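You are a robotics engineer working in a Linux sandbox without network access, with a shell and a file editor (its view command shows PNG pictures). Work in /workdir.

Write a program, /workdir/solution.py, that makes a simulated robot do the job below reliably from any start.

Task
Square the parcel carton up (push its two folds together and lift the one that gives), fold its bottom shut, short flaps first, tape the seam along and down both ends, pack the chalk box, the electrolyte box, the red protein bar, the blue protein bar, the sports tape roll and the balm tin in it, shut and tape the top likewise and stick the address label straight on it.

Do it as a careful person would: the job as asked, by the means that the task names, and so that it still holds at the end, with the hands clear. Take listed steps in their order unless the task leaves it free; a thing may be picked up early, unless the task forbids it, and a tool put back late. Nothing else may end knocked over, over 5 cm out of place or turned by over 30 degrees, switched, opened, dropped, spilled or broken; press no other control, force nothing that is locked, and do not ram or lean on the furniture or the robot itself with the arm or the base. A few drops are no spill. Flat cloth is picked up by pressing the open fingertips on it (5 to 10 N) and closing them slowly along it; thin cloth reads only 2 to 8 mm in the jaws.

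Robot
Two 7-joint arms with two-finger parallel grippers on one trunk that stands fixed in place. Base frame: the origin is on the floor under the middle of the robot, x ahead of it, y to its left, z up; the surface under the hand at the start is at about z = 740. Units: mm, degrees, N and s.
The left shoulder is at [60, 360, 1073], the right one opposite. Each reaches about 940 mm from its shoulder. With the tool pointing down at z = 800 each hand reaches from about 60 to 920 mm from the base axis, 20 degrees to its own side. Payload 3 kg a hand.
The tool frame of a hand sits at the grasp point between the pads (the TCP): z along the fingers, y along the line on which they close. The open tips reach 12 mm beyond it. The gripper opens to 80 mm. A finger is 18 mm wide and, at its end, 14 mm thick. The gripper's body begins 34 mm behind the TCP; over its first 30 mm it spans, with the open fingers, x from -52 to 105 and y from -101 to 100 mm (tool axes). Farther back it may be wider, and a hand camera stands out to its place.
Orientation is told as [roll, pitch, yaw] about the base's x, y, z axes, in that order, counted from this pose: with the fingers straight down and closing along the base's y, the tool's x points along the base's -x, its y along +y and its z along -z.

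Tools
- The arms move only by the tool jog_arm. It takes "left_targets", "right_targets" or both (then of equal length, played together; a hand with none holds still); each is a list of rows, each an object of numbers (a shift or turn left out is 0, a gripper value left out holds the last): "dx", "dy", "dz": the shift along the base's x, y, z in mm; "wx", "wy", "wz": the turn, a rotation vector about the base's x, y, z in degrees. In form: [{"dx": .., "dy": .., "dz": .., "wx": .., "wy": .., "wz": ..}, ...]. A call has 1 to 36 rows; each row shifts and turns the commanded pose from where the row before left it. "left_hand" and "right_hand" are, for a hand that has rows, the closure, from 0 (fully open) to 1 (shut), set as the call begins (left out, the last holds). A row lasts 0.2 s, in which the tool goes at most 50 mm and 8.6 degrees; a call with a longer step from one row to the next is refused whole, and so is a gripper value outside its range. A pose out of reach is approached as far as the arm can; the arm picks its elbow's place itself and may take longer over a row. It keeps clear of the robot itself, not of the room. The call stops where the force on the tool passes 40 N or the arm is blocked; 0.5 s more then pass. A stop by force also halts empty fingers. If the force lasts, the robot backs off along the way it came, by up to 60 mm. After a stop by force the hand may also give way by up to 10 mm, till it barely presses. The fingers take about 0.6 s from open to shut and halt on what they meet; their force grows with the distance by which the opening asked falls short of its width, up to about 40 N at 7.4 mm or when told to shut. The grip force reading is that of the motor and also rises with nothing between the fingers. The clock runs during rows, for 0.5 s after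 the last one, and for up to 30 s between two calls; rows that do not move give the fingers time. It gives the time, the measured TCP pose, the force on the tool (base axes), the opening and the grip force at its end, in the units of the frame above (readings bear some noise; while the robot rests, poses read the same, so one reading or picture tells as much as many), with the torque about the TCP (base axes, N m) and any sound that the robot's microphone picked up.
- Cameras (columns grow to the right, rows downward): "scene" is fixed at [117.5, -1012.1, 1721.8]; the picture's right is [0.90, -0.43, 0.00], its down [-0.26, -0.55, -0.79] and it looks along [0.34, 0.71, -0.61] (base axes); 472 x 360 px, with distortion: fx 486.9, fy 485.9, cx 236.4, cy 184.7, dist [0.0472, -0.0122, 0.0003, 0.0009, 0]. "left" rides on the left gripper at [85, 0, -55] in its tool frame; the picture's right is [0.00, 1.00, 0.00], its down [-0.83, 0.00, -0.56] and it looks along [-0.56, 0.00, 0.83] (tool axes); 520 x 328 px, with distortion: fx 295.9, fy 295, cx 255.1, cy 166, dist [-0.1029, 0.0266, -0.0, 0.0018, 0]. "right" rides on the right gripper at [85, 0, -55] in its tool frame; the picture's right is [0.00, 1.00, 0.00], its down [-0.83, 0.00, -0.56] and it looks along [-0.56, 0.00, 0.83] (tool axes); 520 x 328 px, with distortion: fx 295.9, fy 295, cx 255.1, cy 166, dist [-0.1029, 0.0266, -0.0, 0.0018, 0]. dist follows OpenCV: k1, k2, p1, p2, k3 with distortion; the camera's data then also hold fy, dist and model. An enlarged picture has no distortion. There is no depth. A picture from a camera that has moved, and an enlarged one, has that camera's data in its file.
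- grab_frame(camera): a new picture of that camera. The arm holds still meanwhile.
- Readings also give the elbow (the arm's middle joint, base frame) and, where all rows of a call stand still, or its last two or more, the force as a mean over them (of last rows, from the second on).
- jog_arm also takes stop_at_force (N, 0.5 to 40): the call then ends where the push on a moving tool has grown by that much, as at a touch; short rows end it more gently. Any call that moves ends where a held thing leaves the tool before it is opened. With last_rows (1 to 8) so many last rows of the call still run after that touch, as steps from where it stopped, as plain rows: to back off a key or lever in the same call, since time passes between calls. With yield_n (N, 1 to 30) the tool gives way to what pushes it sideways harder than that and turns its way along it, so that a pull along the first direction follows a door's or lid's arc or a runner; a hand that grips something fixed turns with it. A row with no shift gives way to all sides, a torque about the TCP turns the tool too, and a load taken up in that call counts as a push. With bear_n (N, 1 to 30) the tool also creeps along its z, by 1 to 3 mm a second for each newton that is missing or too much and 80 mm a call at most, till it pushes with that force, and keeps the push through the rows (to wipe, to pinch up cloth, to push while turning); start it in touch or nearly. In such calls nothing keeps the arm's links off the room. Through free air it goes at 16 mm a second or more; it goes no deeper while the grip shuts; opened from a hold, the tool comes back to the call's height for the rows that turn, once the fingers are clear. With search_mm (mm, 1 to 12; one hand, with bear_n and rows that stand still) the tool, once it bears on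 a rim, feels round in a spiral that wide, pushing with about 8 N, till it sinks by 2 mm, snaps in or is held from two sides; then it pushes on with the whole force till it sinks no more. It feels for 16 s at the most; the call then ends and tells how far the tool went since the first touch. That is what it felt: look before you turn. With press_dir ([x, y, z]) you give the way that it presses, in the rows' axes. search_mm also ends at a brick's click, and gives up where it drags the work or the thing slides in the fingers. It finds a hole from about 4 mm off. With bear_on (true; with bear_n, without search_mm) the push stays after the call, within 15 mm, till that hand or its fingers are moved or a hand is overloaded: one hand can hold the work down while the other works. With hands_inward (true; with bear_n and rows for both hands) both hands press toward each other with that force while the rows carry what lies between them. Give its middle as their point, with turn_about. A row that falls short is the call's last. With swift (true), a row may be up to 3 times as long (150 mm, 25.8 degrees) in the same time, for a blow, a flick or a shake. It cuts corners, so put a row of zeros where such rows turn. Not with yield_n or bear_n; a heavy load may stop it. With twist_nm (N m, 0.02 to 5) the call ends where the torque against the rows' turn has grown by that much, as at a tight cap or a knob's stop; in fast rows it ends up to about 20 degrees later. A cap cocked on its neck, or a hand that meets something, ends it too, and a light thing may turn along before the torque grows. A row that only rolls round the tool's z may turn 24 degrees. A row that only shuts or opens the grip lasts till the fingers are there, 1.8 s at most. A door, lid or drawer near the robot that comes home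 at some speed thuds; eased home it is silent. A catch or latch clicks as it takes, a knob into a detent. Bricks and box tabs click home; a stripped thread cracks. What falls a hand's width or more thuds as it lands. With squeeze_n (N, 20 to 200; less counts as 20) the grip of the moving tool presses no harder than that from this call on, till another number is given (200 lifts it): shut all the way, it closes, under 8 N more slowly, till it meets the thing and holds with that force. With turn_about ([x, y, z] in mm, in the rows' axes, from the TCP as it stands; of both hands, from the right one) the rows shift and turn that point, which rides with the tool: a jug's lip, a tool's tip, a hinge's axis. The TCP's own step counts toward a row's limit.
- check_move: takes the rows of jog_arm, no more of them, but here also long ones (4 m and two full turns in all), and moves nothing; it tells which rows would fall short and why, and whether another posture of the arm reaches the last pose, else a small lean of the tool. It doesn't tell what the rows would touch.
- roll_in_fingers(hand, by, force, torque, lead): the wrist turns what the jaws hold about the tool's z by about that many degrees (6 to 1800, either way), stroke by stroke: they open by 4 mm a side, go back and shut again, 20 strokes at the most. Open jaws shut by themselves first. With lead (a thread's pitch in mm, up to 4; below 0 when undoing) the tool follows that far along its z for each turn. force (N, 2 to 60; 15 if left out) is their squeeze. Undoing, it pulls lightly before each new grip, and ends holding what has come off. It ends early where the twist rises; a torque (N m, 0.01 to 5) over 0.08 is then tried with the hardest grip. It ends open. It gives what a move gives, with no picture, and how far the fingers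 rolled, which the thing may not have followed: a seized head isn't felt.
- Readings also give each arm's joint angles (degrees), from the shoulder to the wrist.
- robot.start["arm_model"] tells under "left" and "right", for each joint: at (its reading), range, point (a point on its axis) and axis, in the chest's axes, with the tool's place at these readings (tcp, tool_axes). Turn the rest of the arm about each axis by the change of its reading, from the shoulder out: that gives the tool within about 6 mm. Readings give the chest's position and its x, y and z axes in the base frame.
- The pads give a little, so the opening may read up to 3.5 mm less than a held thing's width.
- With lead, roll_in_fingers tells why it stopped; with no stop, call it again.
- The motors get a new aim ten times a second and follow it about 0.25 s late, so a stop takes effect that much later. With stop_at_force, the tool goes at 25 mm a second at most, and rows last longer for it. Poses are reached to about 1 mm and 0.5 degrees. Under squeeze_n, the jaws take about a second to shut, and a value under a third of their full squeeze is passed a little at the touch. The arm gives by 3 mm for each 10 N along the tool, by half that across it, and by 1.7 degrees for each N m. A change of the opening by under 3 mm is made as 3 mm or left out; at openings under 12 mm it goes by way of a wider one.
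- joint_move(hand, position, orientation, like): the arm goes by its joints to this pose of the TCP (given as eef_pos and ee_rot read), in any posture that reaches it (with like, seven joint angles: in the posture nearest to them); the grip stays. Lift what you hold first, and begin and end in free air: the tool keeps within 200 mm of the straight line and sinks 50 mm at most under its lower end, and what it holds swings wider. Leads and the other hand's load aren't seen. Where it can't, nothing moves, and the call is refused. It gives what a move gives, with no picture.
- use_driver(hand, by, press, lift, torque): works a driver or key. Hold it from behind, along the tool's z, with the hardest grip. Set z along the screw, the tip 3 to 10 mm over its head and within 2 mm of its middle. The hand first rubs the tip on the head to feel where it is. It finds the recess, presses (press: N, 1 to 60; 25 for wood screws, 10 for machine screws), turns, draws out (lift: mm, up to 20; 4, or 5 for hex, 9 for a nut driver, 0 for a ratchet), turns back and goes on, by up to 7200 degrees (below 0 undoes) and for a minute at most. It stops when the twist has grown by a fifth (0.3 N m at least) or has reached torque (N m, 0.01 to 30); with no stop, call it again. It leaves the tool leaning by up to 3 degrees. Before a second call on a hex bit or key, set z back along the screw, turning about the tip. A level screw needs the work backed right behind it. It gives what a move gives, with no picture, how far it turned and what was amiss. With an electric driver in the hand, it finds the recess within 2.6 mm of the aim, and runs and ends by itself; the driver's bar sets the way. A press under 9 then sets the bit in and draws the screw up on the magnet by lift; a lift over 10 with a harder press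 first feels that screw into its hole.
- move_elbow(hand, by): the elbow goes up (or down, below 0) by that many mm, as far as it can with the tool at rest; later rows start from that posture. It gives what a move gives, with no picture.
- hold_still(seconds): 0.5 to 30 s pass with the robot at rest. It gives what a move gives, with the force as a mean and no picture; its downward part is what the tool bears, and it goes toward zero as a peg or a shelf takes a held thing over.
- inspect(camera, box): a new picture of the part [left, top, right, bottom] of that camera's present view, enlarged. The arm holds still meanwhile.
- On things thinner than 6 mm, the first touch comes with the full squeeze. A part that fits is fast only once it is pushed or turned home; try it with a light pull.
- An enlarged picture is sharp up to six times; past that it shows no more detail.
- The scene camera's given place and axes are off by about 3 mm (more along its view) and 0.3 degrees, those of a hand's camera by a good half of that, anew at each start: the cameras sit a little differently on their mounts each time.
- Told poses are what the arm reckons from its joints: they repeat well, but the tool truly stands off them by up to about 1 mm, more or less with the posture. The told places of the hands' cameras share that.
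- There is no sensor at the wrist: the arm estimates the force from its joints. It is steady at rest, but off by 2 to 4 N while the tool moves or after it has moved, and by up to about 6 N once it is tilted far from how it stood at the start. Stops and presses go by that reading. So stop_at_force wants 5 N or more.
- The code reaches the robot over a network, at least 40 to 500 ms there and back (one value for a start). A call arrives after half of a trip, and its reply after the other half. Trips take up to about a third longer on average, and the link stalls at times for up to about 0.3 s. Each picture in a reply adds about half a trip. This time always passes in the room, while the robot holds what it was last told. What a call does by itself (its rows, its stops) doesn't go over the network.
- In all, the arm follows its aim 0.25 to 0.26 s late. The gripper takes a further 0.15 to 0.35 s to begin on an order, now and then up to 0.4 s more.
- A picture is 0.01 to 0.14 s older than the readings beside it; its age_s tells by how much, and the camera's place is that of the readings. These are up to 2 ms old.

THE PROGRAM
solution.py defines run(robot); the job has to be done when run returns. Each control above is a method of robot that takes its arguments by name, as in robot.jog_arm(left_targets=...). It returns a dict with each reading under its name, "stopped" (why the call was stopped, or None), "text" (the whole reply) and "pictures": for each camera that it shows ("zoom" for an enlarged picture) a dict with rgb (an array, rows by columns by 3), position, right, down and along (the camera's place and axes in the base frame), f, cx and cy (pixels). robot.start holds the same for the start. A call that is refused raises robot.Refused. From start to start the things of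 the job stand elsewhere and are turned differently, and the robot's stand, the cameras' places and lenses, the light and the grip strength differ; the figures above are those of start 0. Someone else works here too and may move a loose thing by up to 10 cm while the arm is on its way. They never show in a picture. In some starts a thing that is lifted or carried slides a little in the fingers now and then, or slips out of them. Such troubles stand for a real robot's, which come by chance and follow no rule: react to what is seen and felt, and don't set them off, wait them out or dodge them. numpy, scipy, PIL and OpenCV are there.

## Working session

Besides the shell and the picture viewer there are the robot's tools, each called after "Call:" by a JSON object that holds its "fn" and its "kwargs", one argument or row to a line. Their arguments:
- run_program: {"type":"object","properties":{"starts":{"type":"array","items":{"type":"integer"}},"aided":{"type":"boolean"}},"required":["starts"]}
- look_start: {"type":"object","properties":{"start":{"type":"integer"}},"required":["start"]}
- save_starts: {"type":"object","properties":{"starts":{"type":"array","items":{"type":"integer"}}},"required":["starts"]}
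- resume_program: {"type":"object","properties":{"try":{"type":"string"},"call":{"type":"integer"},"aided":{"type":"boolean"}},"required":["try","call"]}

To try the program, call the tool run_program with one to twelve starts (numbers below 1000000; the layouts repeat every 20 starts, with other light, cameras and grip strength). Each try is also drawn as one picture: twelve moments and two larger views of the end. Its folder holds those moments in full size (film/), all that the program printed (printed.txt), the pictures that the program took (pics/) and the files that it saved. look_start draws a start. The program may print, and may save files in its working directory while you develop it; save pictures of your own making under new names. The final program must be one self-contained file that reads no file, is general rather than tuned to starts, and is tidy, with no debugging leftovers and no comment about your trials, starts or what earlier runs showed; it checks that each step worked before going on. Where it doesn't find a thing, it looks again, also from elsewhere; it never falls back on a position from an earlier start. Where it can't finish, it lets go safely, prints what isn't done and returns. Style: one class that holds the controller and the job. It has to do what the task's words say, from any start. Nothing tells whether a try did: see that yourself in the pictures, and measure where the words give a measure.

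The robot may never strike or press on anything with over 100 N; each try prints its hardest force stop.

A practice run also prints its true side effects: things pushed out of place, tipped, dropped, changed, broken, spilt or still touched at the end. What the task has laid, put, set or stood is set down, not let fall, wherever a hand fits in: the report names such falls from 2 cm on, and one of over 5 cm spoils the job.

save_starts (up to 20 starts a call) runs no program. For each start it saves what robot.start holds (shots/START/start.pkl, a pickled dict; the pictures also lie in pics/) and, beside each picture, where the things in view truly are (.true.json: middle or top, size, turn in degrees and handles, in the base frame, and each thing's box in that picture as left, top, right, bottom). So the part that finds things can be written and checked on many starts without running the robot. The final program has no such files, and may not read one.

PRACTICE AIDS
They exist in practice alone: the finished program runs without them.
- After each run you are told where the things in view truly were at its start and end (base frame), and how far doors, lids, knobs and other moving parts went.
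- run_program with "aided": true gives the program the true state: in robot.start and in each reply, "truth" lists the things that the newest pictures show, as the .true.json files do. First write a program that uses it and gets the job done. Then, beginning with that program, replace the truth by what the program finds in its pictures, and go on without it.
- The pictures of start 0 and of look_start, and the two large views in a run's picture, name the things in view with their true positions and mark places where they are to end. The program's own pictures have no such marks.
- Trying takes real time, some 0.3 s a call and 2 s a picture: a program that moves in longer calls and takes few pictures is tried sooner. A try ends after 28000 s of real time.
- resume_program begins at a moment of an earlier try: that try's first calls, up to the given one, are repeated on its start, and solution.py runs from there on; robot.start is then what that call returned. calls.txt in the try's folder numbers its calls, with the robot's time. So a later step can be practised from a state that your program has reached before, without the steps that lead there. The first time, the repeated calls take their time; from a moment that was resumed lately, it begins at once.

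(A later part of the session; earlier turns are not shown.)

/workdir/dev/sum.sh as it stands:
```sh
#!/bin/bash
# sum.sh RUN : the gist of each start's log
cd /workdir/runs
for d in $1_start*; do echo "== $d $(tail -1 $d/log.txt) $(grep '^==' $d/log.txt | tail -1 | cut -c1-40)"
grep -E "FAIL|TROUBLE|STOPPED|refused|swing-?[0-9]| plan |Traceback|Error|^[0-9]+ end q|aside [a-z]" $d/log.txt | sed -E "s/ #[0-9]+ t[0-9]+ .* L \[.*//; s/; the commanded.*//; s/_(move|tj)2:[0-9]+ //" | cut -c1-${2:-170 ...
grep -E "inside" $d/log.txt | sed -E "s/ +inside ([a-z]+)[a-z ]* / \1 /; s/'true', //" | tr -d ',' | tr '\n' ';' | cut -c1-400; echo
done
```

Call:
{"fn": "run_program", "kwargs": {
  "starts": [122,125,130,134,135,138,139,129,127,128,131],
  "aided": true
}}

```text
start 122: the program ran to its end; ended at 1225 s after 607 calls; force stops 0; side effects: none; picture: runs/090_start122/film.png
truly, at the start (base frame, mm): parcel carton middle [638.0, 65.0, 742.0], turned -90.0 degrees; chalk box middle [781.0, 230.0, 757.0], turned -137.0 degrees; parcel carton inside top [593.0, 65.0, 828.0], turned -90.0 degrees; electrolyte box middle [664.0, 394.0, 753.0], turned -116.0 degrees; red protein bar middle [500.0, 233.0, 749.0], turned -135.0 degrees; blue protein bar middle [462.0, 345.0, 749.0], turned 85.0 degrees; sports tape roll middle [777.0, 352.0, 752.0], turned -139.0 degrees; balm tin middle [608.0, 276.0, 751.0], turned 174.0 degrees; address label middle [713.0, -465.0, 815.0], turned -90.0 degrees; parcel carton back bottom flap middle [544.0, -105.0, 752.0], turned to 0.0 degrees (shut 90.0, open 0.0); parcel carton right bottom flap middle [548.0, -140.0, 745.0], turned to -0.0 degrees (shut 90.0, open 0.0); parcel carton back wall middle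 [638.0, -105.0, 752.0], turned to 178.0 degrees (shut 90.0, open 0.0); parcel carton back top flap middle [732.0, -105.0, 752.0], turned to 0.0 degrees (shut 90.0, open 0.0); red tape gun middle [637.0, -306.0, 769.0], turned 2.0 degrees; parcel carton front bottom flap middle [544.0, 65.0, 742.0], turned to 0.0 degrees (shut 90.0, open 0.0); parcel carton left bottom flap middle [548.0, 100.0, 749.0], turned to 0.0 degrees (shut 90.0, open 0.0)
truly, at the end (base frame, mm): parcel carton middle [678.0, 25.0, 792.0], turned -62.0 degrees; address label middle [559.0, -38.0, 845.0], turned 27.0 degrees
truly, parts that move: parcel carton back bottom flap turns from 90 (shut) to 0 (open) degrees: 0 at the start, -2 to 90.3 on the way, 90 at the end; parcel carton right bottom flap turns from 90 (shut) to 0 (open) degrees: -0 at the start, -0.3 to 119.8 on the way, 89.7 at the end; parcel carton back wall turns from 90 (shut) to 0 (open) degrees: 178 at the start, 46.5 to 178 on the way, 90.2 at the end; parcel carton back top flap turns from 90 (shut) to 0 (open) degrees: 0 at the start, -3 to 90.3 on the way, 90.2 at the end; parcel carton front bottom flap turns from 90 (shut) to 0 (open) degrees: 0 at the start, -1.6 to 90.3 on the way, 90 at the end; parcel carton left bottom flap turns from 90 (shut) to 0 (open) degrees: 0 at the start, -0.1 to 120.3 on the way, 89.7 at the end; parcel carton right wall turns from 90 (shut) to 0 (open) degrees: 2 at the start, 2 to 133.5 on the way, 89.8 at the end; parcel carton left wall turns from 90 (shut) to 0 (open) degrees: 2 at the start, 2 to 133.5 on the way, 89.8 at the end
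The parcel is packed, taped and labelled.

start 125: the program ran to its end; ended at 935 s after 539 calls; force stops 0; side effects: none; picture: runs/090_start125/film.png
truly, at the start (base frame, mm): parcel carton middle [620.0, 30.0, 742.0], turned -96.0 degrees; chalk box middle [808.0, 213.0, 757.0], turned 80.0 degrees; parcel carton inside top [575.0, 35.0, 828.0], turned -96.0 degrees; electrolyte box middle [537.0, 422.0, 753.0], turned -69.0 degrees; red protein bar middle [535.0, 228.0, 749.0], turned 115.0 degrees; blue protein bar middle [708.0, 267.0, 749.0], turned -101.0 degrees; sports tape roll middle [645.0, 424.0, 752.0], turned -83.0 degrees; balm tin middle [726.0, 390.0, 751.0], turned 159.0 degrees; address label middle [633.0, -514.0, 815.0], turned -107.0 degrees; parcel carton back wall middle [602.0, -139.0, 752.0], turned to 178.0 degrees (shut 90.0, open 0.0); parcel carton back top flap middle [695.0, -149.0, 752.0], turned to 0.0 degrees (shut 90.0, open 0.0); parcel carton right wall middle [598.0, -174.0, 745.0], turned to 2.0 degrees (shut 90.0, open 0.0); parcel carton right top flap middle [687.0, -183.0, 745.0], turned to -0.0 degrees (shut 90.0, open 0.0); parcel carton back bottom flap middle [508.0, -129.0, 752.0], turned to 0.0 degrees (shut 90.0, open 0.0); parcel carton right bottom flap middle [509.0, -164.0, 745.0], turned to -0.0 degrees (shut 90.0, open 0.0); red tape gun middle [683.0, -349.0, 769.0], turned 0.0 degrees
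truly, at the end (base frame, mm): parcel carton middle [660.0, 13.0, 792.0], turned -63.0 degrees; chalk box middle [624.0, -3.0, 761.0], turned -153.0 degrees; red protein bar middle [510.0, 248.0, 756.0], turned 105.0 degrees; blue protein bar middle [708.0, 267.0, 749.0], turned -101.0 degrees; sports tape roll middle [645.0, 424.0, 752.0], turned -83.0 degrees; balm tin middle [726.0, 390.0, 751.0], turned 159.0 degrees; address label middle [633.0, -514.0, 815.0], turned -107.0 degrees; parcel carton left top flap middle [527.0, 83.0, 882.0], turned to 0.0 degrees (shut 90.0, open 0.0); parcel carton right top flap middle [637.0, -135.0, 882.0], turned to 0.0 degrees (shut 90.0, open 0.0); parcel carton back top flap middle [505.0, -65.0, 886.0], turned to 1.0 degrees (shut 90.0, open 0.0)
truly, parts that move: parcel carton back wall turns from 90 (shut) to 0 (open) degrees: 178 at the start, 47.2 to 178 on the way, 90.1 at the end; parcel carton back top flap turns from 90 (shut) to 0 (open) degrees: 0 at the start, 0 to 1.5 on the way, 1 at the end; parcel carton right wall turns from 90 (shut) to 0 (open) degrees: 2 at the start, 2 to 132.8 on the way, 89.9 at the end; parcel carton right top flap turns from 90 (shut) to 0 (open) degrees: -0 at the start, -0 to -0 on the way, 0 at the end; parcel carton back bottom flap turns from 90 (shut) to 0 (open) degrees: 0 at the start, -1.9 to 90.3 on the way, 90.2 at the end; parcel carton right bottom flap turns from 90 (shut) to 0 (open) degrees: -0 at the start, -0 to 117.6 on the way, 89.9 at the end; parcel carton left wall turns from 90 (shut) to 0 (open) degrees: 2 at the start, 2 to 132.8 on the way, 89.9 at the end; parcel carton front bottom flap turns from 90 (shut) to 0 (open) degrees: 0 at the start, -1.5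 to 90.3 on the way, 90.2 at the end
Trouble in trying to pack the red protein bar: stopped (left hand): the held thing left the tool; the commanded pose is now the measured one
Trouble in trying to pack the red protein bar: the red protein bar does not come to lie the right way
Trouble in trying to pack the red protein bar: the red protein bar does not come to lie the right way
Trouble in trying to pack the red protein bar: the red protein bar does not come to lie the right way
Not done: pack the red protein bar, pack the blue protein bar, pack the sports tape roll, pack the balm tin, fold the top shut, tape the top, take the label, stick the label on, put the tape gun back.

start 130: the program ran to its end; ended at 1260 s after 647 calls; force stops 0; side effects: none; picture: runs/090_start130/film.png
truly, at the start (base frame, mm): parcel carton middle [588.0, 15.0, 742.0], turned -90.0 degrees; chalk box middle [784.0, 39.0, 757.0], turned 159.0 degrees; parcel carton inside top [543.0, 15.0, 828.0], turned -90.0 degrees; electrolyte box middle [683.0, 218.0, 753.0], turned -129.0 degrees; red protein bar middle [449.0, 349.0, 749.0], turned 103.0 degrees; blue protein bar middle [548.0, 220.0, 749.0], turned -94.0 degrees; sports tape roll middle [573.0, 413.0, 752.0], turned -169.0 degrees; balm tin middle [742.0, 323.0, 751.0], turned -67.0 degrees; address label middle [663.0, -515.0, 815.0], turned -90.0 degrees; parcel carton back wall middle [588.0, -155.0, 752.0], turned to 178.0 degrees (shut 90.0, open 0.0); parcel carton back bottom flap middle [494.0, -155.0, 752.0], turned to 0.0 degrees (shut 90.0, open 0.0); parcel carton right wall middle [588.0, -190.0, 745.0], turned to 2.0 degrees (shut 90.0, open 0.0); parcel carton back top flap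 middle [682.0, -155.0, 752.0], turned to 0.0 degrees (shut 90.0, open 0.0); parcel carton right bottom flap middle [498.0, -190.0, 745.0], turned to -0.0 degrees (shut 90.0, open 0.0); parcel carton front bottom flap middle [494.0, 15.0, 742.0], turned to 0.0 degrees (shut 90.0, open 0.0); parcel carton left wall middle [588.0, 50.0, 749.0], turned to 2.0 degrees (shut 90.0, open 0.0)
truly, at the end (base frame, mm): parcel carton middle [617.0, -2.0, 792.0], turned -62.0 degrees; address label middle [505.0, -68.0, 845.0], turned 27.0 degrees
truly, parts that move: parcel carton back wall turns from 90 (shut) to 0 (open) degrees: 178 at the start, 46.2 to 178 on the way, 90.1 at the end; parcel carton back bottom flap turns from 90 (shut) to 0 (open) degrees: 0 at the start, -2.1 to 90.3 on the way, 90 at the end; parcel carton right wall turns from 90 (shut) to 0 (open) degrees: 2 at the start, 2 to 133.8 on the way, 89.9 at the end; parcel carton back top flap turns from 90 (shut) to 0 (open) degrees: 0 at the start, -2.3 to 90.3 on the way, 90.2 at the end; parcel carton right bottom flap turns from 90 (shut) to 0 (open) degrees: -0 at the start, -0.7 to 120.3 on the way, 89.7 at the end; parcel carton front bottom flap turns from 90 (shut) to 0 (open) degrees: 0 at the start, -1.4 to 90.3 on the way, 90 at the end; parcel carton left wall turns from 90 (shut) to 0 (open) degrees: 2 at the start, 2 to 133.8 on the way, 89.9 at the end; parcel carton front top flap turns from 90 (shut) to 0 (open) degrees: 0 at the start, -1.5 to 90.3 on the way, 90.2 at the end
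Trouble in trying to tape the bottom: stopped in row 7 (right hand): the held thing left the tool; the commanded pose is now the measured one
The parcel is packed, taped and labelled.

start 134: the program ran to its end; ended at 1383 s after 800 calls; force stops 0; side effects: sk cup green tipped; sk ball0 was pushed out of place; sk cup green was pushed out of place; sk ball2 was pushed out of place; sk ball1 was pushed out of place; picture: runs/090_start134/film.png
truly, at the start (base frame, mm): parcel carton middle [491.0, 128.0, 742.0], turned -75.0 degrees; chalk box middle [382.0, 434.0, 757.0], turned 142.0 degrees; parcel carton inside top [448.0, 116.0, 828.0], turned -75.0 degrees; electrolyte box middle [708.0, 189.0, 753.0], turned -12.0 degrees; red protein bar middle [738.0, 461.0, 749.0], turned 39.0 degrees; blue protein bar middle [533.0, 370.0, 749.0], turned -64.0 degrees; sports tape roll middle [433.0, 574.0, 752.0], turned 76.0 degrees; balm tin middle [542.0, 520.0, 751.0], turned 114.0 degrees; address label middle [562.0, -397.0, 815.0], turned -70.0 degrees; parcel carton back wall middle [536.0, -36.0, 752.0], turned to 178.0 degrees (shut 90.0, open 0.0); parcel carton back top flap middle [627.0, -11.0, 752.0], turned to 0.0 degrees (shut 90.0, open 0.0); parcel carton right wall middle [546.0, -70.0, 745.0], turned to 2.0 degrees (shut 90.0, open 0.0); parcel carton back bottom flap middle [446.0, -61.0, 752.0], turned to 0.0 degrees (shut 90.0, open 0.0); parcel carton right bottom flap middle [459.0, -94.0, 745.0], turned to -0.0 degrees (shut 90.0, open 0.0); parcel carton left wall middle [482.0, 162.0, 749.0], turned to 2.0 degrees (shut 90.0, open 0.0); parcel carton left bottom flap middle [395.0, 138.0, 749.0], turned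 to 0.0 degrees (shut 90.0, open 0.0)
truly, at the end (base frame, mm): parcel carton middle [629.0, 115.0, 792.0], turned -56.0 degrees; address label middle [522.0, 37.0, 845.0], turned 35.0 degrees; parcel carton left top flap middle [513.0, 132.0, 839.0], turned to 90.0 degrees (shut 90.0, open 0.0)
truly, parts that move: parcel carton back wall turns from 90 (shut) to 0 (open) degrees: 178 at the start, 47.1 to 178 on the way, 90.2 at the end; parcel carton back top flap turns from 90 (shut) to 0 (open) degrees: 0 at the start, -2.6 to 90.3 on the way, 90.2 at the end; parcel carton right wall turns from 90 (shut) to 0 (open) degrees: 2 at the start, 2 to 132.9 on the way, 89.8 at the end; parcel carton back bottom flap turns from 90 (shut) to 0 (open) degrees: 0 at the start, -2.2 to 90.3 on the way, 90 at the end; parcel carton right bottom flap turns from 90 (shut) to 0 (open) degrees: -0 at the start, -0.8 to 120.2 on the way, 89.7 at the end; parcel carton left wall turns from 90 (shut) to 0 (open) degrees: 2 at the start, 2 to 132.9 on the way, 89.8 at the end; parcel carton left bottom flap turns from 90 (shut) to 0 (open) degrees: 0 at the start, -0.9 to 120.1 on the way, 89.7 at the end; parcel carton front bottom flap turns from 90 (shut) to 0 (open) degrees: 0 at the start, -2.4 to 90.3 on the way, 90 at the end
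Trouble in trying to pack the blue protein bar: stopped (left hand): the held thing left the tool; the commanded pose is now the measured one
Trouble in trying to pack the balm tin: stopped (left hand): the held thing left the tool; the commanded pose is now the measured one
Trouble in trying to tape the top: stopped in row 5 (right hand): the force on the tool changed by as much as was asked; the commanded pose now lies on the row's line, as far along as the tool got
The parcel is packed, taped and labelled.

start 135: the program ran to its end; ended at 445 s after 230 calls; force stops 0; side effects: none; picture: runs/090_start135/film.png
truly, at the start (base frame, mm): parcel carton middle [551.0, -26.0, 742.0], turned -58.0 degrees; chalk box middle [803.0, 107.0, 757.0], turned -80.0 degrees; parcel carton inside top [513.0, -50.0, 828.0], turned -58.0 degrees; electrolyte box middle [591.0, 251.0, 753.0], turned 12.0 degrees; red protein bar middle [687.0, 169.0, 749.0], turned -88.0 degrees; blue protein bar middle [665.0, 428.0, 749.0], turned -173.0 degrees; balm tin middle [491.0, 371.0, 751.0], turned 150.0 degrees; address label middle [545.0, -510.0, 815.0], turned -111.0 degrees; parcel carton back bottom flap middle [561.0, -220.0, 752.0], turned to 0.0 degrees (shut 90.0, open 0.0); parcel carton back wall middle [641.0, -171.0, 752.0], turned to 178.0 degrees (shut 90.0, open 0.0); red tape gun middle [673.0, -353.0, 769.0], turned 3.0 degrees; parcel carton back top flap middle [720.0, -122.0, 752.0], turned to 0.0 degrees (shut 90.0, open 0.0); parcel carton front bottom flap middle [472.0, -76.0, 742.0], turned to 0.0 degrees (shut 90.0, open 0.0); label feeder middle [570.0, -519.0, 777.0], turned -111.0 degrees; parcel carton left bottom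 flap middle [456.0, -44.0, 749.0], turned to 0.0 degrees (shut 90.0, open 0.0); parcel carton left wall middle [533.0, 3.0, 749.0], turned to 2.0 degrees (shut 90.0, open 0.0)
truly, at the end (base frame, mm): parcel carton middle [447.0, -53.0, 876.0], turned -63.0 degrees; chalk box middle [803.0, 107.0, 757.0], turned -80.0 degrees; parcel carton inside top [524.0, -14.0, 921.0], turned -63.0 degrees; red protein bar middle [687.0, 169.0, 749.0], turned -88.0 degrees; blue protein bar middle [665.0, 428.0, 749.0], turned -173.0 degrees; sports tape roll middle [441.0, 266.0, 752.0], turned 55.0 degrees; balm tin middle [491.0, 371.0, 751.0], turned 150.0 degrees; address label middle [545.0, -510.0, 815.0], turned -111.0 degrees; parcel carton left bottom flap middle [489.0, 56.0, 925.0], turned to 87.6 degrees (shut 90.0, open 0.0); parcel carton front bottom flap middle [478.0, -37.0, 953.0], turned to 53.0 degrees (shut 90.0, open 0.0); parcel carton left wall middle [469.0, 95.0, 876.0], turned to 89.9 degrees (shut 90.0, open 0.0); parcel carton right bottom flap middle [560.0, -84.0, 925.0], turned to 87.6 degrees (shut 90.0, open 0.0); parcel carton back bottom flap middle [571.0, 10.0, 953.0], turned to 52.9 degrees (shut 90.0, open 0.0); parcel carton right wall middle [580.0, -122.0, 876.0], turned to 89.9 degrees (shut 90.0, open 0.0)
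truly, parts that move: parcel carton back bottom flap turns from 90 (shut) to 0 (open) degrees: 0 at the start, -2 to 90.3 on the way, 52.9 at the end; parcel carton back wall turns from 90 (shut) to 0 (open) degrees: 178 at the start, 46.6 to 178 on the way, 90.1 at the end; parcel carton back top flap turns from 90 (shut) to 0 (open) degrees: 0 at the start, 0 to 1.8 on the way, 1.7 at the end; parcel carton front bottom flap turns from 90 (shut) to 0 (open) degrees: 0 at the start, -2 to 90.3 on the way, 53 at the end; parcel carton left bottom flap turns from 90 (shut) to 0 (open) degrees: 0 at the start, -0.3 to 120.7 on the way, 87.6 at the end; parcel carton left wall turns from 90 (shut) to 0 (open) degrees: 2 at the start, 2 to 133.4 on the way, 89.9 at the end; parcel carton front top flap turns from 90 (shut) to 0 (open) degrees: 0 at the start, 0 to 1 on the way, 0.7 at the end; parcel carton left top flap turns from 90 (shut) to 0 (open) degrees: 0 at the start, 0 to 0 on the way, 0 at the end
Trouble in trying to tape the bottom: stopped (right hand): the held thing left the tool; the commanded pose is now the measured one
Trouble in trying to tape the bottom: right hand out of reach, approached as far as the arm can: row 1 (row 1: the arm is stretched; short by 22.0 mm and 1.0 degrees)
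Trouble in trying to tape the bottom: right hand out of reach, approached as far as the arm can: row 1 (row 1: the arm is stretched; short by 22.0 mm and 1.0 degrees)
Trouble in trying to tape the bottom: right hand out of reach, approached as far as the arm can: row 1 (row 1: the arm is stretched; short by 22.0 mm and 1.0 degrees)
Not done: tape the bottom, keep the room free, turn the carton over, pack the chalk box, pack the electrolyte box, pack the red protein bar, pack the blue protein bar, pack the sports tape roll, pack the balm tin, fold the top shut, tape the top, take the label, stick the label on, put the tape gun back.

start 138: the program ran to its end; ended at 1205 s after 619 calls; force stops 0; side effects: none; picture: runs/090_start138/film.png
truly, at the start (base frame, mm): parcel carton middle [532.0, 140.0, 742.0], turned -83.0 degrees; chalk box middle [754.0, 200.0, 757.0], turned 104.0 degrees; parcel carton inside top [487.0, 135.0, 828.0], turned -83.0 degrees; electrolyte box middle [747.0, 308.0, 753.0], turned 172.0 degrees; red protein bar middle [758.0, 43.0, 749.0], turned 81.0 degrees; blue protein bar middle [461.0, 391.0, 749.0], turned 127.0 degrees; sports tape roll middle [568.0, 330.0, 752.0], turned -148.0 degrees; balm tin middle [664.0, 421.0, 751.0], turned -153.0 degrees; address label middle [691.0, -513.0, 815.0], turned -108.0 degrees; parcel carton left wall middle [528.0, 175.0, 749.0], turned to 2.0 degrees (shut 90.0, open 0.0); parcel carton back wall middle [551.0, -29.0, 752.0], turned to 178.0 degrees (shut 90.0, open 0.0); parcel carton left bottom flap middle [438.0, 164.0, 749.0], turned to 0.0 degrees (shut 90.0, open 0.0); parcel carton right wall middle [555.0, -64.0, 745.0], turned to 2.0 degrees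 (shut 90.0, open 0.0); parcel carton back top flap middle [644.0, -18.0, 752.0], turned to 0.0 degrees (shut 90.0, open 0.0); parcel carton left top flap middle [617.0, 185.0, 749.0], turned to 0.0 degrees (shut 90.0, open 0.0); parcel carton back bottom flap middle [458.0, -40.0, 752.0], turned to 0.0 degrees (shut 90.0, open 0.0)
truly, at the end (base frame, mm): parcel carton middle [632.0, 40.0, 792.0], turned -63.0 degrees; address label middle [520.0, -26.0, 845.0], turned 27.0 degrees
truly, parts that move: parcel carton left wall turns from 90 (shut) to 0 (open) degrees: 2 at the start, 2 to 133 on the way, 89.9 at the end; parcel carton back wall turns from 90 (shut) to 0 (open) degrees: 178 at the start, 47 to 178 on the way, 90.1 at the end; parcel carton left bottom flap turns from 90 (shut) to 0 (open) degrees: 0 at the start, 0 to 120.3 on the way, 89.7 at the end; parcel carton right wall turns from 90 (shut) to 0 (open) degrees: 2 at the start, 2 to 133 on the way, 89.9 at the end; parcel carton back top flap turns from 90 (shut) to 0 (open) degrees: 0 at the start, -2.3 to 90.3 on the way, 90.2 at the end; parcel carton left top flap turns from 90 (shut) to 0 (open) degrees: 0 at the start, 0 to 120.5 on the way, 89.9 at the end; parcel carton back bottom flap turns from 90 (shut) to 0 (open) degrees: 0 at the start, -2.1 to 90.3 on the way, 90 at the end; parcel carton right bottom flap turns from 90 (shut) to 0 (open) degrees: -0 at the start, -0 to 118.5 on the way, 89.7 at the end
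The parcel is packed, taped and labelled.

start 139: the program ran to its end; ended at 1112 s after 607 calls; force stops 0; side effects: none; picture: runs/090_start139/film.png
truly, at the start (base frame, mm): parcel carton middle [531.0, 112.0, 742.0], turned -79.0 degrees; chalk box middle [749.0, 205.0, 757.0], turned -147.0 degrees; parcel carton inside top [488.0, 103.0, 828.0], turned -79.0 degrees; electrolyte box middle [423.0, 409.0, 753.0], turned 93.0 degrees; red protein bar middle [402.0, 268.0, 749.0], turned -124.0 degrees; blue protein bar middle [639.0, 383.0, 749.0], turned -178.0 degrees; sports tape roll middle [336.0, 393.0, 752.0], turned -133.0 degrees; balm tin middle [533.0, 442.0, 751.0], turned 87.0 degrees; address label middle [655.0, -490.0, 815.0], turned -85.0 degrees; parcel carton back wall middle [565.0, -55.0, 752.0], turned to 178.0 degrees (shut 90.0, open 0.0); parcel carton back top flap middle [657.0, -36.0, 752.0], turned to 0.0 degrees (shut 90.0, open 0.0); parcel carton back bottom flap middle [473.0, -73.0, 752.0], turned to 0.0 degrees (shut 90.0, open 0.0); parcel carton front top flap middle [623.0, 130.0, 742.0], turned to 0.0 degrees (shut 90.0, open 0.0); parcel carton left wall middle [524.0, 146.0, 749.0], turned to 2.0 degrees (shut 90.0, open 0.0); leaflet middle [839.0, -98.0, 873.0], turned -92.0 degrees; parcel carton left top flap middle [612.0, 164.0, 749.0], turned to 0.0 degrees (shut 90.0, open 0.0)
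truly, at the end (base frame, mm): parcel carton middle [577.0, 3.0, 792.0], turned -63.0 degrees; address label middle [467.0, -63.0, 845.0], turned 29.0 degrees
truly, parts that move: parcel carton back wall turns from 90 (shut) to 0 (open) degrees: 178 at the start, 46.7 to 178 on the way, 90.1 at the end; parcel carton back top flap turns from 90 (shut) to 0 (open) degrees: 0 at the start, -2.6 to 90.3 on the way, 90.2 at the end; parcel carton back bottom flap turns from 90 (shut) to 0 (open) degrees: 0 at the start, -2.6 to 90.3 on the way, 90 at the end; parcel carton front top flap turns from 90 (shut) to 0 (open) degrees: 0 at the start, -2 to 90.3 on the way, 90.2 at the end; parcel carton left wall turns from 90 (shut) to 0 (open) degrees: 2 at the start, 2 to 133.3 on the way, 89.9 at the end; parcel carton left top flap turns from 90 (shut) to 0 (open) degrees: 0 at the start, 0 to 120.1 on the way, 89.9 at the end; parcel carton left bottom flap turns from 90 (shut) to 0 (open) degrees: 0 at the start, -0.1 to 120.2 on the way, 89.7 at the end; parcel carton front bottom flap turns from 90 (shut) to 0 (open) degrees: 0 at the start, -1.8 to 90.3 on the way, 90 at the end
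The parcel is packed, taped and labelled.

start 129: the program ran to its end; ended at 1250 s after 660 calls; force stops 1, the hardest at 40 N; side effects: none; picture: runs/090_start129/film.png
truly, at the start (base frame, mm): parcel carton middle [438.0, 115.0, 742.0], turned -90.0 degrees; chalk box middle [640.0, 169.0, 757.0], turned 108.0 degrees; parcel carton inside top [393.0, 115.0, 828.0], turned -90.0 degrees; electrolyte box middle [589.0, 455.0, 753.0], turned 145.0 degrees; red protein bar middle [308.0, 375.0, 749.0], turned 122.0 degrees; blue protein bar middle [417.0, 302.0, 749.0], turned -99.0 degrees; sports tape roll middle [390.0, 461.0, 752.0], turned 96.0 degrees; balm tin middle [529.0, 316.0, 751.0], turned -11.0 degrees; address label middle [513.0, -415.0, 815.0], turned -90.0 degrees; parcel carton back top flap middle [532.0, -55.0, 752.0], turned to 0.0 degrees (shut 90.0, open 0.0); parcel carton back wall middle [438.0, -55.0, 752.0], turned to 178.0 degrees (shut 90.0, open 0.0); parcel carton right wall middle [438.0, -90.0, 745.0], turned to 2.0 degrees (shut 90.0, open 0.0); parcel carton front top flap middle [532.0, 115.0, 742.0], turned to 0.0 degrees (shut 90.0, open 0.0); parcel carton left top flap middle [528.0, 150.0, 749.0], turned to 0.0 degrees (shut 90.0, open 0.0); parcel carton left wall middle [438.0, 150.0, 749.0], turned to 2.0 degrees (shut 90.0, open 0.0); leaflet middle [807.0, 25.0, 873.0], turned -90.0 degrees
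truly, at the end (base frame, mm): parcel carton middle [575.0, 19.0, 792.0], turned -63.0 degrees; address label middle [461.0, -43.0, 845.0], turned 26.0 degrees
truly, parts that move: parcel carton back top flap turns from 90 (shut) to 0 (open) degrees: 0 at the start, -2.3 to 90.3 on the way, 90.2 at the end; parcel carton back wall turns from 90 (shut) to 0 (open) degrees: 178 at the start, 46.5 to 178 on the way, 90.2 at the end; parcel carton right wall turns from 90 (shut) to 0 (open) degrees: 2 at the start, 2 to 133.5 on the way, 89.8 at the end; parcel carton front top flap turns from 90 (shut) to 0 (open) degrees: 0 at the start, -2 to 90.3 on the way, 90.2 at the end; parcel carton left top flap turns from 90 (shut) to 0 (open) degrees: 0 at the start, 0 to 120 on the way, 89.9 at the end; parcel carton left wall turns from 90 (shut) to 0 (open) degrees: 2 at the start, 2 to 133.5 on the way, 89.8 at the end; parcel carton right top flap turns from 90 (shut) to 0 (open) degrees: -0 at the start, -0 to 120.1 on the way, 89.9 at the end; parcel carton right bottom flap turns from 90 (shut) to 0 (open) degrees: -0 at the start, -0.5 to 120 on the way, 89.7 at the end
Trouble in trying to turn the carton over: stopped in row 6 (right hand): the force on the tool passed its limit at 40 N (the readings are from after the stop); the commanded pose is now the measured one
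The parcel is packed, taped and labelled.

start 127: the program ran to its end; ended at 1323 s after 714 calls; force stops 1, the hardest at 40 N; side effects: none; picture: runs/090_start127/film.png
truly, at the start (base frame, mm): parcel carton middle [456.0, 113.0, 742.0], turned -87.0 degrees; chalk box middle [623.0, 224.0, 757.0], turned 122.0 degrees; parcel carton inside top [411.0, 110.0, 828.0], turned -87.0 degrees; electrolyte box middle [390.0, 329.0, 753.0], turned 46.0 degrees; red protein bar middle [302.0, 433.0, 749.0], turned 143.0 degrees; blue protein bar middle [395.0, 511.0, 749.0], turned -84.0 degrees; sports tape roll middle [633.0, 379.0, 752.0], turned -94.0 degrees; balm tin middle [520.0, 412.0, 751.0], turned -19.0 degrees; address label middle [458.0, -406.0, 815.0], turned -94.0 degrees; parcel carton back top flap middle [558.0, -52.0, 752.0], turned to 0.0 degrees (shut 90.0, open 0.0); parcel carton back wall middle [465.0, -57.0, 752.0], turned to 178.0 degrees (shut 90.0, open 0.0); parcel carton front top flap middle [549.0, 118.0, 742.0], turned to 0.0 degrees (shut 90.0, open 0.0); parcel carton left top flap middle [544.0, 153.0, 749.0], turned to 0.0 degrees (shut 90.0, open 0.0); parcel carton left wall middle [454.0, 148.0, 749.0], turned to 2.0 degrees (shut 90.0, open 0.0); parcel carton back bottom flap middle [371.0, -62.0, 752.0], turned to 0.0 degrees (shut 90.0, open 0.0); leaflet middle [785.0, 82.0, 873.0], turned -89.0 degrees
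truly, at the end (base frame, mm): parcel carton middle [583.0, 42.0, 792.0], turned -63.0 degrees; address label middle [496.0, -411.0, 815.0], turned -88.0 degrees; label feeder middle [498.0, -411.0, 777.0], turned -90.0 degrees; red tape gun middle [476.0, -223.0, 769.0], turned -1.0 degrees; whisk ball middle [448.0, -678.0, 757.0], turned -90.0 degrees; green shaker cup middle [563.0, -728.0, 817.0], turned -90.0 degrees; blue shaker cup middle [653.0, -683.0, 817.0], turned -90.0 degrees; parcel carton back wall middle [428.0, -36.0, 792.0], turned to 90.1 degrees (shut 90.0, open 0.0); parcel carton back top flap middle [467.0, -17.0, 843.0], turned to 90.3 degrees (shut 90.0, open 0.0); red shaker cup middle [663.0, -778.0, 817.0], turned -90.0 degrees; parcel carton left top flap middle [470.0, 73.0, 839.0], turned to 90.0 degrees (shut 90.0, open 0.0); parcel carton front top flap middle [545.0, 23.0, 843.0], turned to 90.2 degrees (shut 90.0, open 0.0)
truly, parts that move: parcel carton back top flap turns from 90 (shut) to 0 (open) degrees: 0 at the start, -2.2 to 90.3 on the way, 90.3 at the end; parcel carton back wall turns from 90 (shut) to 0 (open) degrees: 178 at the start, 47.7 to 178 on the way, 90.1 at the end; parcel carton front top flap turns from 90 (shut) to 0 (open) degrees: 0 at the start, -1.7 to 90.3 on the way, 90.2 at the end; parcel carton left top flap turns from 90 (shut) to 0 (open) degrees: 0 at the start, 0 to 119.5 on the way, 90 at the end; parcel carton left wall turns from 90 (shut) to 0 (open) degrees: 2 at the start, 2 to 132.3 on the way, 89.9 at the end; parcel carton back bottom flap turns from 90 (shut) to 0 (open) degrees: 0 at the start, -2.2 to 90.3 on the way, 90 at the end; parcel carton right wall turns from 90 (shut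) to 0 (open) degrees: 2 at the start, 2 to 132.3 on the way, 89.9 at the end; parcel carton right top flap turns from 90 (shut) to 0 (open) degrees: -0 at the start, -0 to 119.8 on the way, 90 at the end
Trouble in trying to open the carton: stopped in row 7 (right hand): the force on the tool passed its limit at 40 N (the readings are from after the stop); the commanded pose is now the measured one
Trouble in trying to take the label: it stays on the feeder
Trouble in trying to take the label: stopped in row 4 (right hand): the held thing left the tool; the commanded pose is now the measured one
Trouble in trying to take the label: stopped in row 4 (right hand): the held thing left the tool; the commanded pose is now the measured one
Trouble in trying to take the label: stopped in row 4 (right hand): the held thing left the tool; the commanded pose is now the measured one

start 128: the program ran to its end; ended at 786 s after 426 calls; force stops 0; side effects: starter front top is still touched; picture: runs/090_start128/film.png
truly, at the start (base frame, mm): parcel carton middle [661.0, 30.0, 742.0], turned -117.0 degrees; chalk box middle [561.0, 460.0, 757.0], turned -175.0 degrees; parcel carton inside top [621.0, 51.0, 828.0], turned -117.0 degrees; electrolyte box middle [722.0, 310.0, 753.0], turned 175.0 degrees; red protein bar middle [549.0, 341.0, 749.0], turned 23.0 degrees; blue protein bar middle [822.0, 171.0, 749.0], turned -81.0 degrees; sports tape roll middle [732.0, 475.0, 752.0], turned 108.0 degrees; balm tin middle [500.0, 251.0, 751.0], turned -15.0 degrees; address label middle [794.0, -465.0, 815.0], turned -93.0 degrees; parcel carton back top flap middle [668.0, -163.0, 752.0], turned to 0.0 degrees (shut 90.0, open 0.0);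 parcel carton back wall middle [584.0, -121.0, 752.0], turned to 178.0 degrees (shut 90.0, open 0.0); parcel carton right top flap middle [648.0, -193.0, 745.0], turned to -0.0 degrees (shut 90.0, open 0.0); parcel carton right wall middle [568.0, -152.0, 745.0], turned to 2.0 degrees (shut 90.0, open 0.0); red tape gun middle [680.0, -312.0, 769.0], turned 0.0 degrees; parcel carton back bottom flap middle [500.0, -78.0, 752.0], turned to 0.0 degrees (shut 90.0, open 0.0); parcel carton right bottom flap middle [488.0, -112.0, 745.0], turned to -0.0 degrees (shut 90.0, open 0.0)
truly, at the end (base frame, mm): parcel carton middle [665.0, 21.0, 792.0], turned -63.0 degrees; chalk box middle [632.0, 3.0, 761.0], turned -153.0 degrees; blue protein bar middle [822.0, 171.0, 749.0], turned -81.0 degrees; sports tape roll middle [732.0, 475.0, 752.0], turned 108.0 degrees; address label middle [794.0, -465.0, 815.0], turned -93.0 degrees; leaflet middle [997.0, 10.0, 873.0], turned -88.0 degrees; parcel carton front top flap middle [666.0, 22.0, 886.0], turned to -2.0 degrees (shut 90.0, open 0.0); parcel carton front bottom flap middle [626.0, 1.0, 742.0], turned to 90.1 degrees (shut 90.0, open 0.0); parcel carton left bottom flap middle [552.0, 52.0, 746.0], turned to 89.8 degrees (shut 90.0, open 0.0); parcel carton left wall middle [532.0, 90.0, 792.0], turned to 89.9 degrees (shut 90.0, open 0.0); parcel carton right bottom flap middle [623.0, -89.0, 746.0], turned to 89.8 degrees (shut 90.0, open 0.0); parcel carton left top flap middle [532.0, 90.0, 882.0], turned to 0.0 degrees (shut 90.0, open 0.0); parcel carton right wall middle [643.0, -127.0, 792.0], turned to 89.9 degrees (shut 90.0, open 0.0); parcel carton right top flap middle [643.0, -127.0, 882.0],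 turned to -0.0 degrees (shut 90.0, open 0.0); parcel carton back wall middle [510.0, -58.0, 792.0], turned to 90.1 degrees (shut 90.0, open 0.0); parcel carton back top flap middle [511.0, -58.0, 886.0], turned to 1.2 degrees (shut 90.0, open 0.0)
truly, parts that move: parcel carton back top flap turns from 90 (shut) to 0 (open) degrees: 0 at the start, -0.2 to 1.4 on the way, 1.2 at the end; parcel carton back wall turns from 90 (shut) to 0 (open) degrees: 178 at the start, 47.4 to 178 on the way, 90.1 at the end; parcel carton right top flap turns from 90 (shut) to 0 (open) degrees: -0 at the start, -0 to -0 on the way, -0 at the end; parcel carton right wall turns from 90 (shut) to 0 (open) degrees: 2 at the start, 2 to 132.6 on the way, 89.9 at the end; parcel carton back bottom flap turns from 90 (shut) to 0 (open) degrees: 0 at the start, -2.2 to 90.3 on the way, 90.2 at the end; parcel carton right bottom flap turns from 90 (shut) to 0 (open) degrees: -0 at the start, -0 to 118.9 on the way, 89.8 at the end; parcel carton left wall turns from 90 (shut) to 0 (open) degrees: 2 at the start, 2 to 132.6 on the way, 89.9 at the end; parcel carton left top flap turns from 90 (shut) to 0 (open) degrees: 0 at the start, 0 to 0 on the way, 0 at the end
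Trouble in trying to pack the chalk box: stopped in row 5 (left hand): the held thing left the tool; the commanded pose is now the measured one
Trouble in trying to pack the blue protein bar: stopped in row 3 (left hand): the arm was blocked (forearm on something outside); the commanded pose is now the measured one
Trouble in trying to pack the blue protein bar: stopped in row 4 (left hand): the arm was blocked (forearm on something outside); the commanded pose is now the measured one
Trouble in trying to pack the blue protein bar: stopped in row 4 (left hand): the arm was blocked (forearm on something outside); the commanded pose is now the measured one
Trouble in trying to pack the blue protein bar: stopped in row 4 (left hand): the arm was blocked (forearm on something outside); the commanded pose is now the measured one

start 131: the program ran to its end; ended at 759 s after 418 calls; force stops 0; side effects: none; picture: runs/090_start131/film.png
truly, at the start (base frame, mm): parcel carton middle [492.0, -54.0, 742.0], turned -77.0 degrees; chalk box middle [648.0, 121.0, 757.0], turned -161.0 degrees; parcel carton inside top [449.0, -64.0, 828.0], turned -77.0 degrees; electrolyte box middle [674.0, 250.0, 753.0], turned 44.0 degrees; red protein bar middle [470.0, 219.0, 749.0], turned 99.0 degrees; blue protein bar middle [731.0, 18.0, 749.0], turned -64.0 degrees; sports tape roll middle [417.0, 349.0, 752.0], turned -122.0 degrees; balm tin middle [555.0, 301.0, 751.0], turned 106.0 degrees; address label middle [570.0, -622.0, 815.0], turned -68.0 degrees; parcel carton back top flap middle [622.0, -198.0, 752.0], turned to 0.0 degrees (shut 90.0, open 0.0); parcel carton back wall middle [531.0, -219.0, 752.0], turned to 178.0 degrees (shut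 90.0, open 0.0); parcel carton back bottom flap middle [439.0, -240.0, 752.0], turned to 0.0 degrees (shut 90.0, open 0.0); red tape gun middle [513.0, -440.0, 769.0], turned 0.0 degrees; parcel carton front top flap middle [583.0, -32.0, 742.0], turned to 0.0 degrees (shut 90.0, open 0.0); parcel carton left top flap middle [572.0, 1.0, 749.0], turned to 0.0 degrees (shut 90.0, open 0.0); parcel carton left wall middle [484.0, -19.0, 749.0], turned to 2.0 degrees (shut 90.0, open 0.0)
truly, at the end (base frame, mm): parcel carton middle [579.0, -11.0, 792.0], turned -64.0 degrees; chalk box middle [545.0, -25.0, 761.0], turned 26.0 degrees; parcel carton inside top [501.0, -48.0, 748.0], turned -64.0 degrees; electrolyte box middle [465.0, -63.0, 757.0], turned -155.0 degrees; red protein bar middle [467.0, -64.0, 779.0], turned 26.0 degrees; blue protein bar middle [731.0, 18.0, 749.0], turned -64.0 degrees; sports tape roll middle [417.0, 349.0, 752.0], turned -122.0 degrees; balm tin middle [555.0, 301.0, 751.0], turned 106.0 degrees; parcel carton left top flap middle [448.0, 62.0, 882.0], turned to 0.0 degrees (shut 90.0, open 0.0); parcel carton right top flap middle [554.0, -158.0, 882.0], turned to -0.0 degrees (shut 90.0, open 0.0); parcel carton back top flap middle [423.0, -85.0, 886.0], turned to 1.2 degrees (shut 90.0, open 0.0)
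truly, parts that move: parcel carton back top flap turns from 90 (shut) to 0 (open) degrees: 0 at the start, -0.1 to 1.2 on the way, 1.2 at the end; parcel carton back wall turns from 90 (shut) to 0 (open) degrees: 178 at the start, 47.3 to 178 on the way, 90.1 at the end; parcel carton back bottom flap turns from 90 (shut) to 0 (open) degrees: 0 at the start, -2.1 to 90.3 on the way, 90.1 at the end; parcel carton front top flap turns from 90 (shut) to 0 (open) degrees: 0 at the start, -3.3 to 2.1 on the way, -1.1 at the end; parcel carton left top flap turns from 90 (shut) to 0 (open) degrees: 0 at the start, 0 to 0 on the way, 0 at the end; parcel carton left wall turns from 90 (shut) to 0 (open) degrees: 2 at the start, 2 to 132.7 on the way, 89.9 at the end; parcel carton left bottom flap turns from 90 (shut) to 0 (open) degrees: 0 at the start, 0 to 120.5 on the way, 89.8 at the end; parcel carton front bottom flap turns from 90 (shut) to 0 (open) degrees: 0 at the start, -2.4 to 90.3 on the way, 90.1 at the end
Trouble in trying to pack the blue protein bar: stopped in row 5 (left hand): the arm was blocked (forearm on something outside); the commanded pose is now the measured one
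Trouble in trying to pack the blue protein bar: stopped in row 5 (left hand): the arm was blocked (forearm on something outside); the commanded pose is now the measured one
Trouble in trying to pack the blue protein bar: stopped in row 5 (left hand): the arm was blocked (forearm on something outside); the commanded pose is now the measured one
Trouble in trying to pack the blue protein bar: stopped in row 5 (left hand): the arm was blocked (forearm on something outside); the commanded pose is now the measured one
Not done: pack the blue protein bar, pack the sports tape roll, pack the balm tin, fold the top shut, tape the top, take the label, stick the label on, put the tape gun back.
```

```bash
cd /workdir; dev/sum.sh 090 190 14
```

```text
== 090_start122 end t1222 cpu 33 == put the tape gun back step 18 #607 t1
      plan left room 6 [458. 342. 887.]
      plan left room -14 [497.  81. 950.]
157 end q0.97 s 0.8 far -49.9 turn -1.2
82 chalk 0.0619 (0 46 21 0 0);89 electrolyte 0.0283 (0 -37 17 0 0);96 red 0.0494 (0 -39 39 0 0);103 blue 0.0288 (0 -38 58 0 0);110 sports 0.0607 (0 42 50 4 0);117 balm 0.0887 (0 33 74 -37 0);

== 090_start125 end t934 cpu 31 == pack the red protein bar step 10 #326
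   STOPPED #340 joint_move stopped (left hand): the held thing left the tool
TROUBLE pack:1532 put_in:1612 swing:755 Trouble('stopped (left hand): the held thing left the tool
TROUBLE pack:1530 pick:1560 Trouble('the red protein bar does not come to lie the right way')
TROUBLE pack:1530 pick:1560 Trouble('the red protein bar does not come to lie the right way')
TROUBLE pack:1530 pick:1560 Trouble('the red protein bar does not come to lie the right way')
81 chalk 0.0452 (0 45 21 0 0);88 electrolyte 0.0247 (0 -41 17 0 0);94 red 0.0000 (216 126 16 -13 90);108 red 0.0000 (274 58 16 -12 90);122 red 0.0000 (261 115 16 -11 90);

== 090_start127 end t1323 cpu 46 == take the label step 16 #643 t1213
18 aside tape gun [ 680. -500.   -1.]
   STOPPED #53 jog_arm stopped in row 7 (right hand): the force on the tool passed its limit at 40 N (the readings are from after the stop)
TROUBLE open_up:1073 open_tube:1137 Trouble('stopped in row 7 (right hand): the force on the tool passed its limit at 40 N (the readings are from after the stop)
      plan left room 6 [311. 462. 896.]
      plan right room 8 [ 609. -258. 1081.]
TROUBLE Trouble('it stays on the feeder')
   STOPPED #677 jog_arm stopped in row 4 (right hand): the held thing left the tool
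TROUBLE take_label:1648 Trouble('stopped in row 4 (right hand): the held thing left the tool
   STOPPED #695 jog_arm stopped in row 4 (right hand): the held thing left the tool
TROUBLE take_label:1648 Trouble('stopped in row 4 (right hand): the held thing left the tool
   STOPPED #713 jog_arm stopped in row 4 (right hand): the held thing left the tool
TROUBLE take_label:1648 Trouble('stopped in row 4 (right hand): the held thing left the tool
90 chalk 0.0617 (0 47 21 1 0);97 electrolyte 0.0344 (0 -39 17 0 0);110 red 0.0517 (0 -41 39 0 0);117 blue 0.0334 (0 -37 58 0 0);124 sports 0.0596 (0 42 50 -39 0);134 balm 0.0847 (0 32 74 26 0);

== 090_start128 end t786 cpu 34 == pack the blue protein bar step 11 #37
74   see chalk box q0.75 [561, 458, 5] err -0.2 -1.5 -0.3 FAIL
75   see chalk box q0.75 [561, 459, 5] err -0.3 -0.9 -0.5 FAIL
   STOPPED #275 jog_arm stopped in row 5 (left hand): the held thing left the tool
TROUBLE pack:1530 pick:1569 lift:797 Trouble('stopped in row 5 (left hand): the held thing left the tool
80   see chalk box q0.75 [554, 457, 5] err -0.1 -1.2 -0.1 FAIL
TROUBLE pack:1530 pick:1563 rake:1596 Trouble('stopped in row 3 (left hand): the arm was blocked (forearm on something outside)
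TROUBLE pack:1530 pick:1563 rake:1596 Trouble('stopped in row 4 (left hand): the arm was blocked (forearm on something outside)
TROUBLE pack:1530 pick:1563 rake:1596 Trouble('stopped in row 4 (left hand): the arm was blocked (forearm on something outside)
TROUBLE pack:1530 pick:1563 rake:1596 Trouble('stopped in row 4 (left hand): the arm was blocked (forearm on something outside)
85 chalk 0.0635 (0 46 21 0 0);92 electrolyte 0.0277 (0 -38 17 0 0);101 red 0.0487 (0 -37 39 0 0);

== 090_start129 end t1248 cpu 40 == put the tape gun back step 18 #660 t1
18 aside tape gun [ 720. -500.    3.]
   STOPPED #245 jog_arm stopped in row 6 (right hand): the force on the tool passed its limit at 40 N (the readings are from after the stop)
TROUBLE turn_over:1488 tip_over:1512 Trouble('stopped in row 6 (right hand): the force on the tool passed its limit at 40 N (the readings are from after the stop)
      plan right room 7 [ 603. -260. 1081.]
      plan left room -13 [398.  78. 950.]
168 end q0.98 s -1.8 far -43.6 turn -1.1
87 chalk 0.0553 (0 46 21 0 0);94 electrolyte 0.0322 (0 -39 17 0 0);104 red 0.0472 (0 -39 39 0 0);111 blue 0.0331 (0 -39 58 0 0);119 sports 0.0602 (-1 39 50 37 0);126 balm 0.0883 (-2 34 74 -42 0);

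== 090_start130 end t1258 cpu 37 == put the tape gun back step 18 #647 t1
   STOPPED #177 jog_arm stopped in row 7 (right hand): the held thing left the tool
TROUBLE seal:1317 take_gun:1408 lift:798 Trouble('stopped in row 7 (right hand): the held thing left the tool
      plan right room 7 [ 649. -261. 1081.]
154   see label q0.84 [665, -516, 0] err 1.9 -1.2 0.4 FAIL
      plan left room -13 [437.  54. 950.]
163 end q0.98 s -5.4 far -44.7 turn -1.5
87 chalk 0.0562 (-1 45 21 0 0);94 electrolyte 0.0226 (0 -37 17 0 0);101 red 0.0440 (0 -39 39 0 0);108 blue 0.0309 (0 -37 58 0 0);115 sports 0.0602 (0 41 50 -25 0);122 balm 0.0861 (0 32 74 -7 0);

== 090_start131 end t759 cpu 34 == pack the blue protein bar step 11 #34
      plan left room -7 [ 353. -229. 1004.]
TROUBLE pack:1530 pick:1567 Trouble('stopped in row 5 (left hand): the arm was blocked (forearm on something outside)
TROUBLE pack:1530 pick:1567 Trouble('stopped in row 5 (left hand): the arm was blocked (forearm on something outside)
TROUBLE pack:1530 pick:1567 Trouble('stopped in row 5 (left hand): the arm was blocked (forearm on something outside)
TROUBLE pack:1530 pick:1567 Trouble('stopped in row 5 (left hand): the arm was blocked (forearm on something outside)
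79 chalk 0.0637 (0 49 21 0 0);86 electrolyte 0.0217 (0 -40 17 0 0);93 red 0.0501 (0 -38 39 0 0);

== 090_start134 end t1382 cpu 51 == put the tape gun back step 18 #800 t1
18 aside tape gun [ 560. -580.   -5.]
   STOPPED #394 joint_move stopped (left hand): the held thing left the tool
TROUBLE pack:1532 put_in:1612 swing:755 Trouble('stopped (left hand): the held thing left the tool
   STOPPED #477 joint_move stopped (left hand): the held thing left the tool
TROUBLE pack:1532 put_in:1612 swing:755 Trouble('stopped (left hand): the held thing left the tool
160   see tape gun q0.47 [619, -568, 27] err 8.7 -37.1 -27.8 FAIL
TROUBLE seal:1317 take_gun:1403 Trouble("stopped in row 5 (right hand): the force on the tool changed by as much as was asked
      plan left room -12 [445. 153. 950.]
198 end q0.96 s -2.0 far -47.3 turn 0.5
88 chalk 0.0222 (0 47 21 0 0);97 electrolyte 0.0245 (1 -38 17 0 0);104 red 0.0492 (1 -39 39 0 0);110 blue 0.0000 (161 116 9 37 0);117 blue 0.0271 (0 -38 58 0 0);124 sports 0.0604 (0 43 50 37 0);130 balm 0.0000 (181 359 11 -31 0);146 balm 0.0877 (0 34 74 -8 0);

== 090_start135 end t445 cpu 15 == tape the bottom step 5 #161 t331
   STOPPED #179 joint_move stopped (right hand): the held thing left the tool
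TROUBLE seal:1318 tape:1449 swing:755 Trouble('stopped (right hand): the held thing left the tool
50   see tape gun q0.27 [705, -357, 130] err -26.5 55.0 -22.5 FAIL
      plan right room -114 [ 868. -505.  899.]
TROUBLE seal:1315 recover:952 flip_gun:1003 approach:914 swing:756 Trouble('right hand out of reach, approached as far as the arm can: row 1 (row 1: the arm is stretched; short by 22.0 mm an
      plan right room -114 [ 868. -505.  899.]
TROUBLE seal:1315 recover:952 flip_gun:1003 approach:914 swing:756 Trouble('right hand out of reach, approached as far as the arm can: row 1 (row 1: the arm is stretched; short by 22.0 mm an
      plan right room -114 [ 868. -505.  899.]
TROUBLE seal:1315 recover:952 flip_gun:1003 approach:914 swing:756 Trouble('right hand out of reach, approached as far as the arm can: row 1 (row 1: the arm is stretched; short by 22.0 mm an

== 090_start138 end t1203 cpu 38 == put the tape gun back step 18 #619 t1
18 aside tape gun [ 620. -360.    8.]
      plan right room 8 [ 658. -240. 1081.]
      plan left room -13 [449.  97. 950.]
162 end q0.98 s -5.8 far -45.1 turn 0.6
85 chalk 0.0587 (0 45 21 0 0);92 electrolyte 0.0239 (0 -38 17 0 0);99 red 0.0463 (0 -36 39 0 0);106 blue 0.0316 (1 -37 58 0 0);113 sports 0.0622 (0 38 50 -2 0);120 balm 0.0903 (-1 32 74 -3 0);

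== 090_start139 end t1111 cpu 42 == put the tape gun back step 18 #607 t1
75   see chalk box q0.75 [748, 203, 33] err -0.9 -1.6 -0.1 FAIL
      plan right room 7 [ 602. -259. 1081.]
      plan left room -13 [397.  60. 950.]
157 end q0.97 s -5.0 far -43.1 turn 1.3
79 chalk 0.0638 (0 48 21 0 0);86 electrolyte 0.0256 (0 -39 17 0 0);93 red 0.0497 (0 -36 39 0 0);100 blue 0.0305 (0 -37 58 0 0);110 sports 0.0599 (0 41 50 -21 0);117 balm 0.0832 (-1 34 74 -35 0);
```

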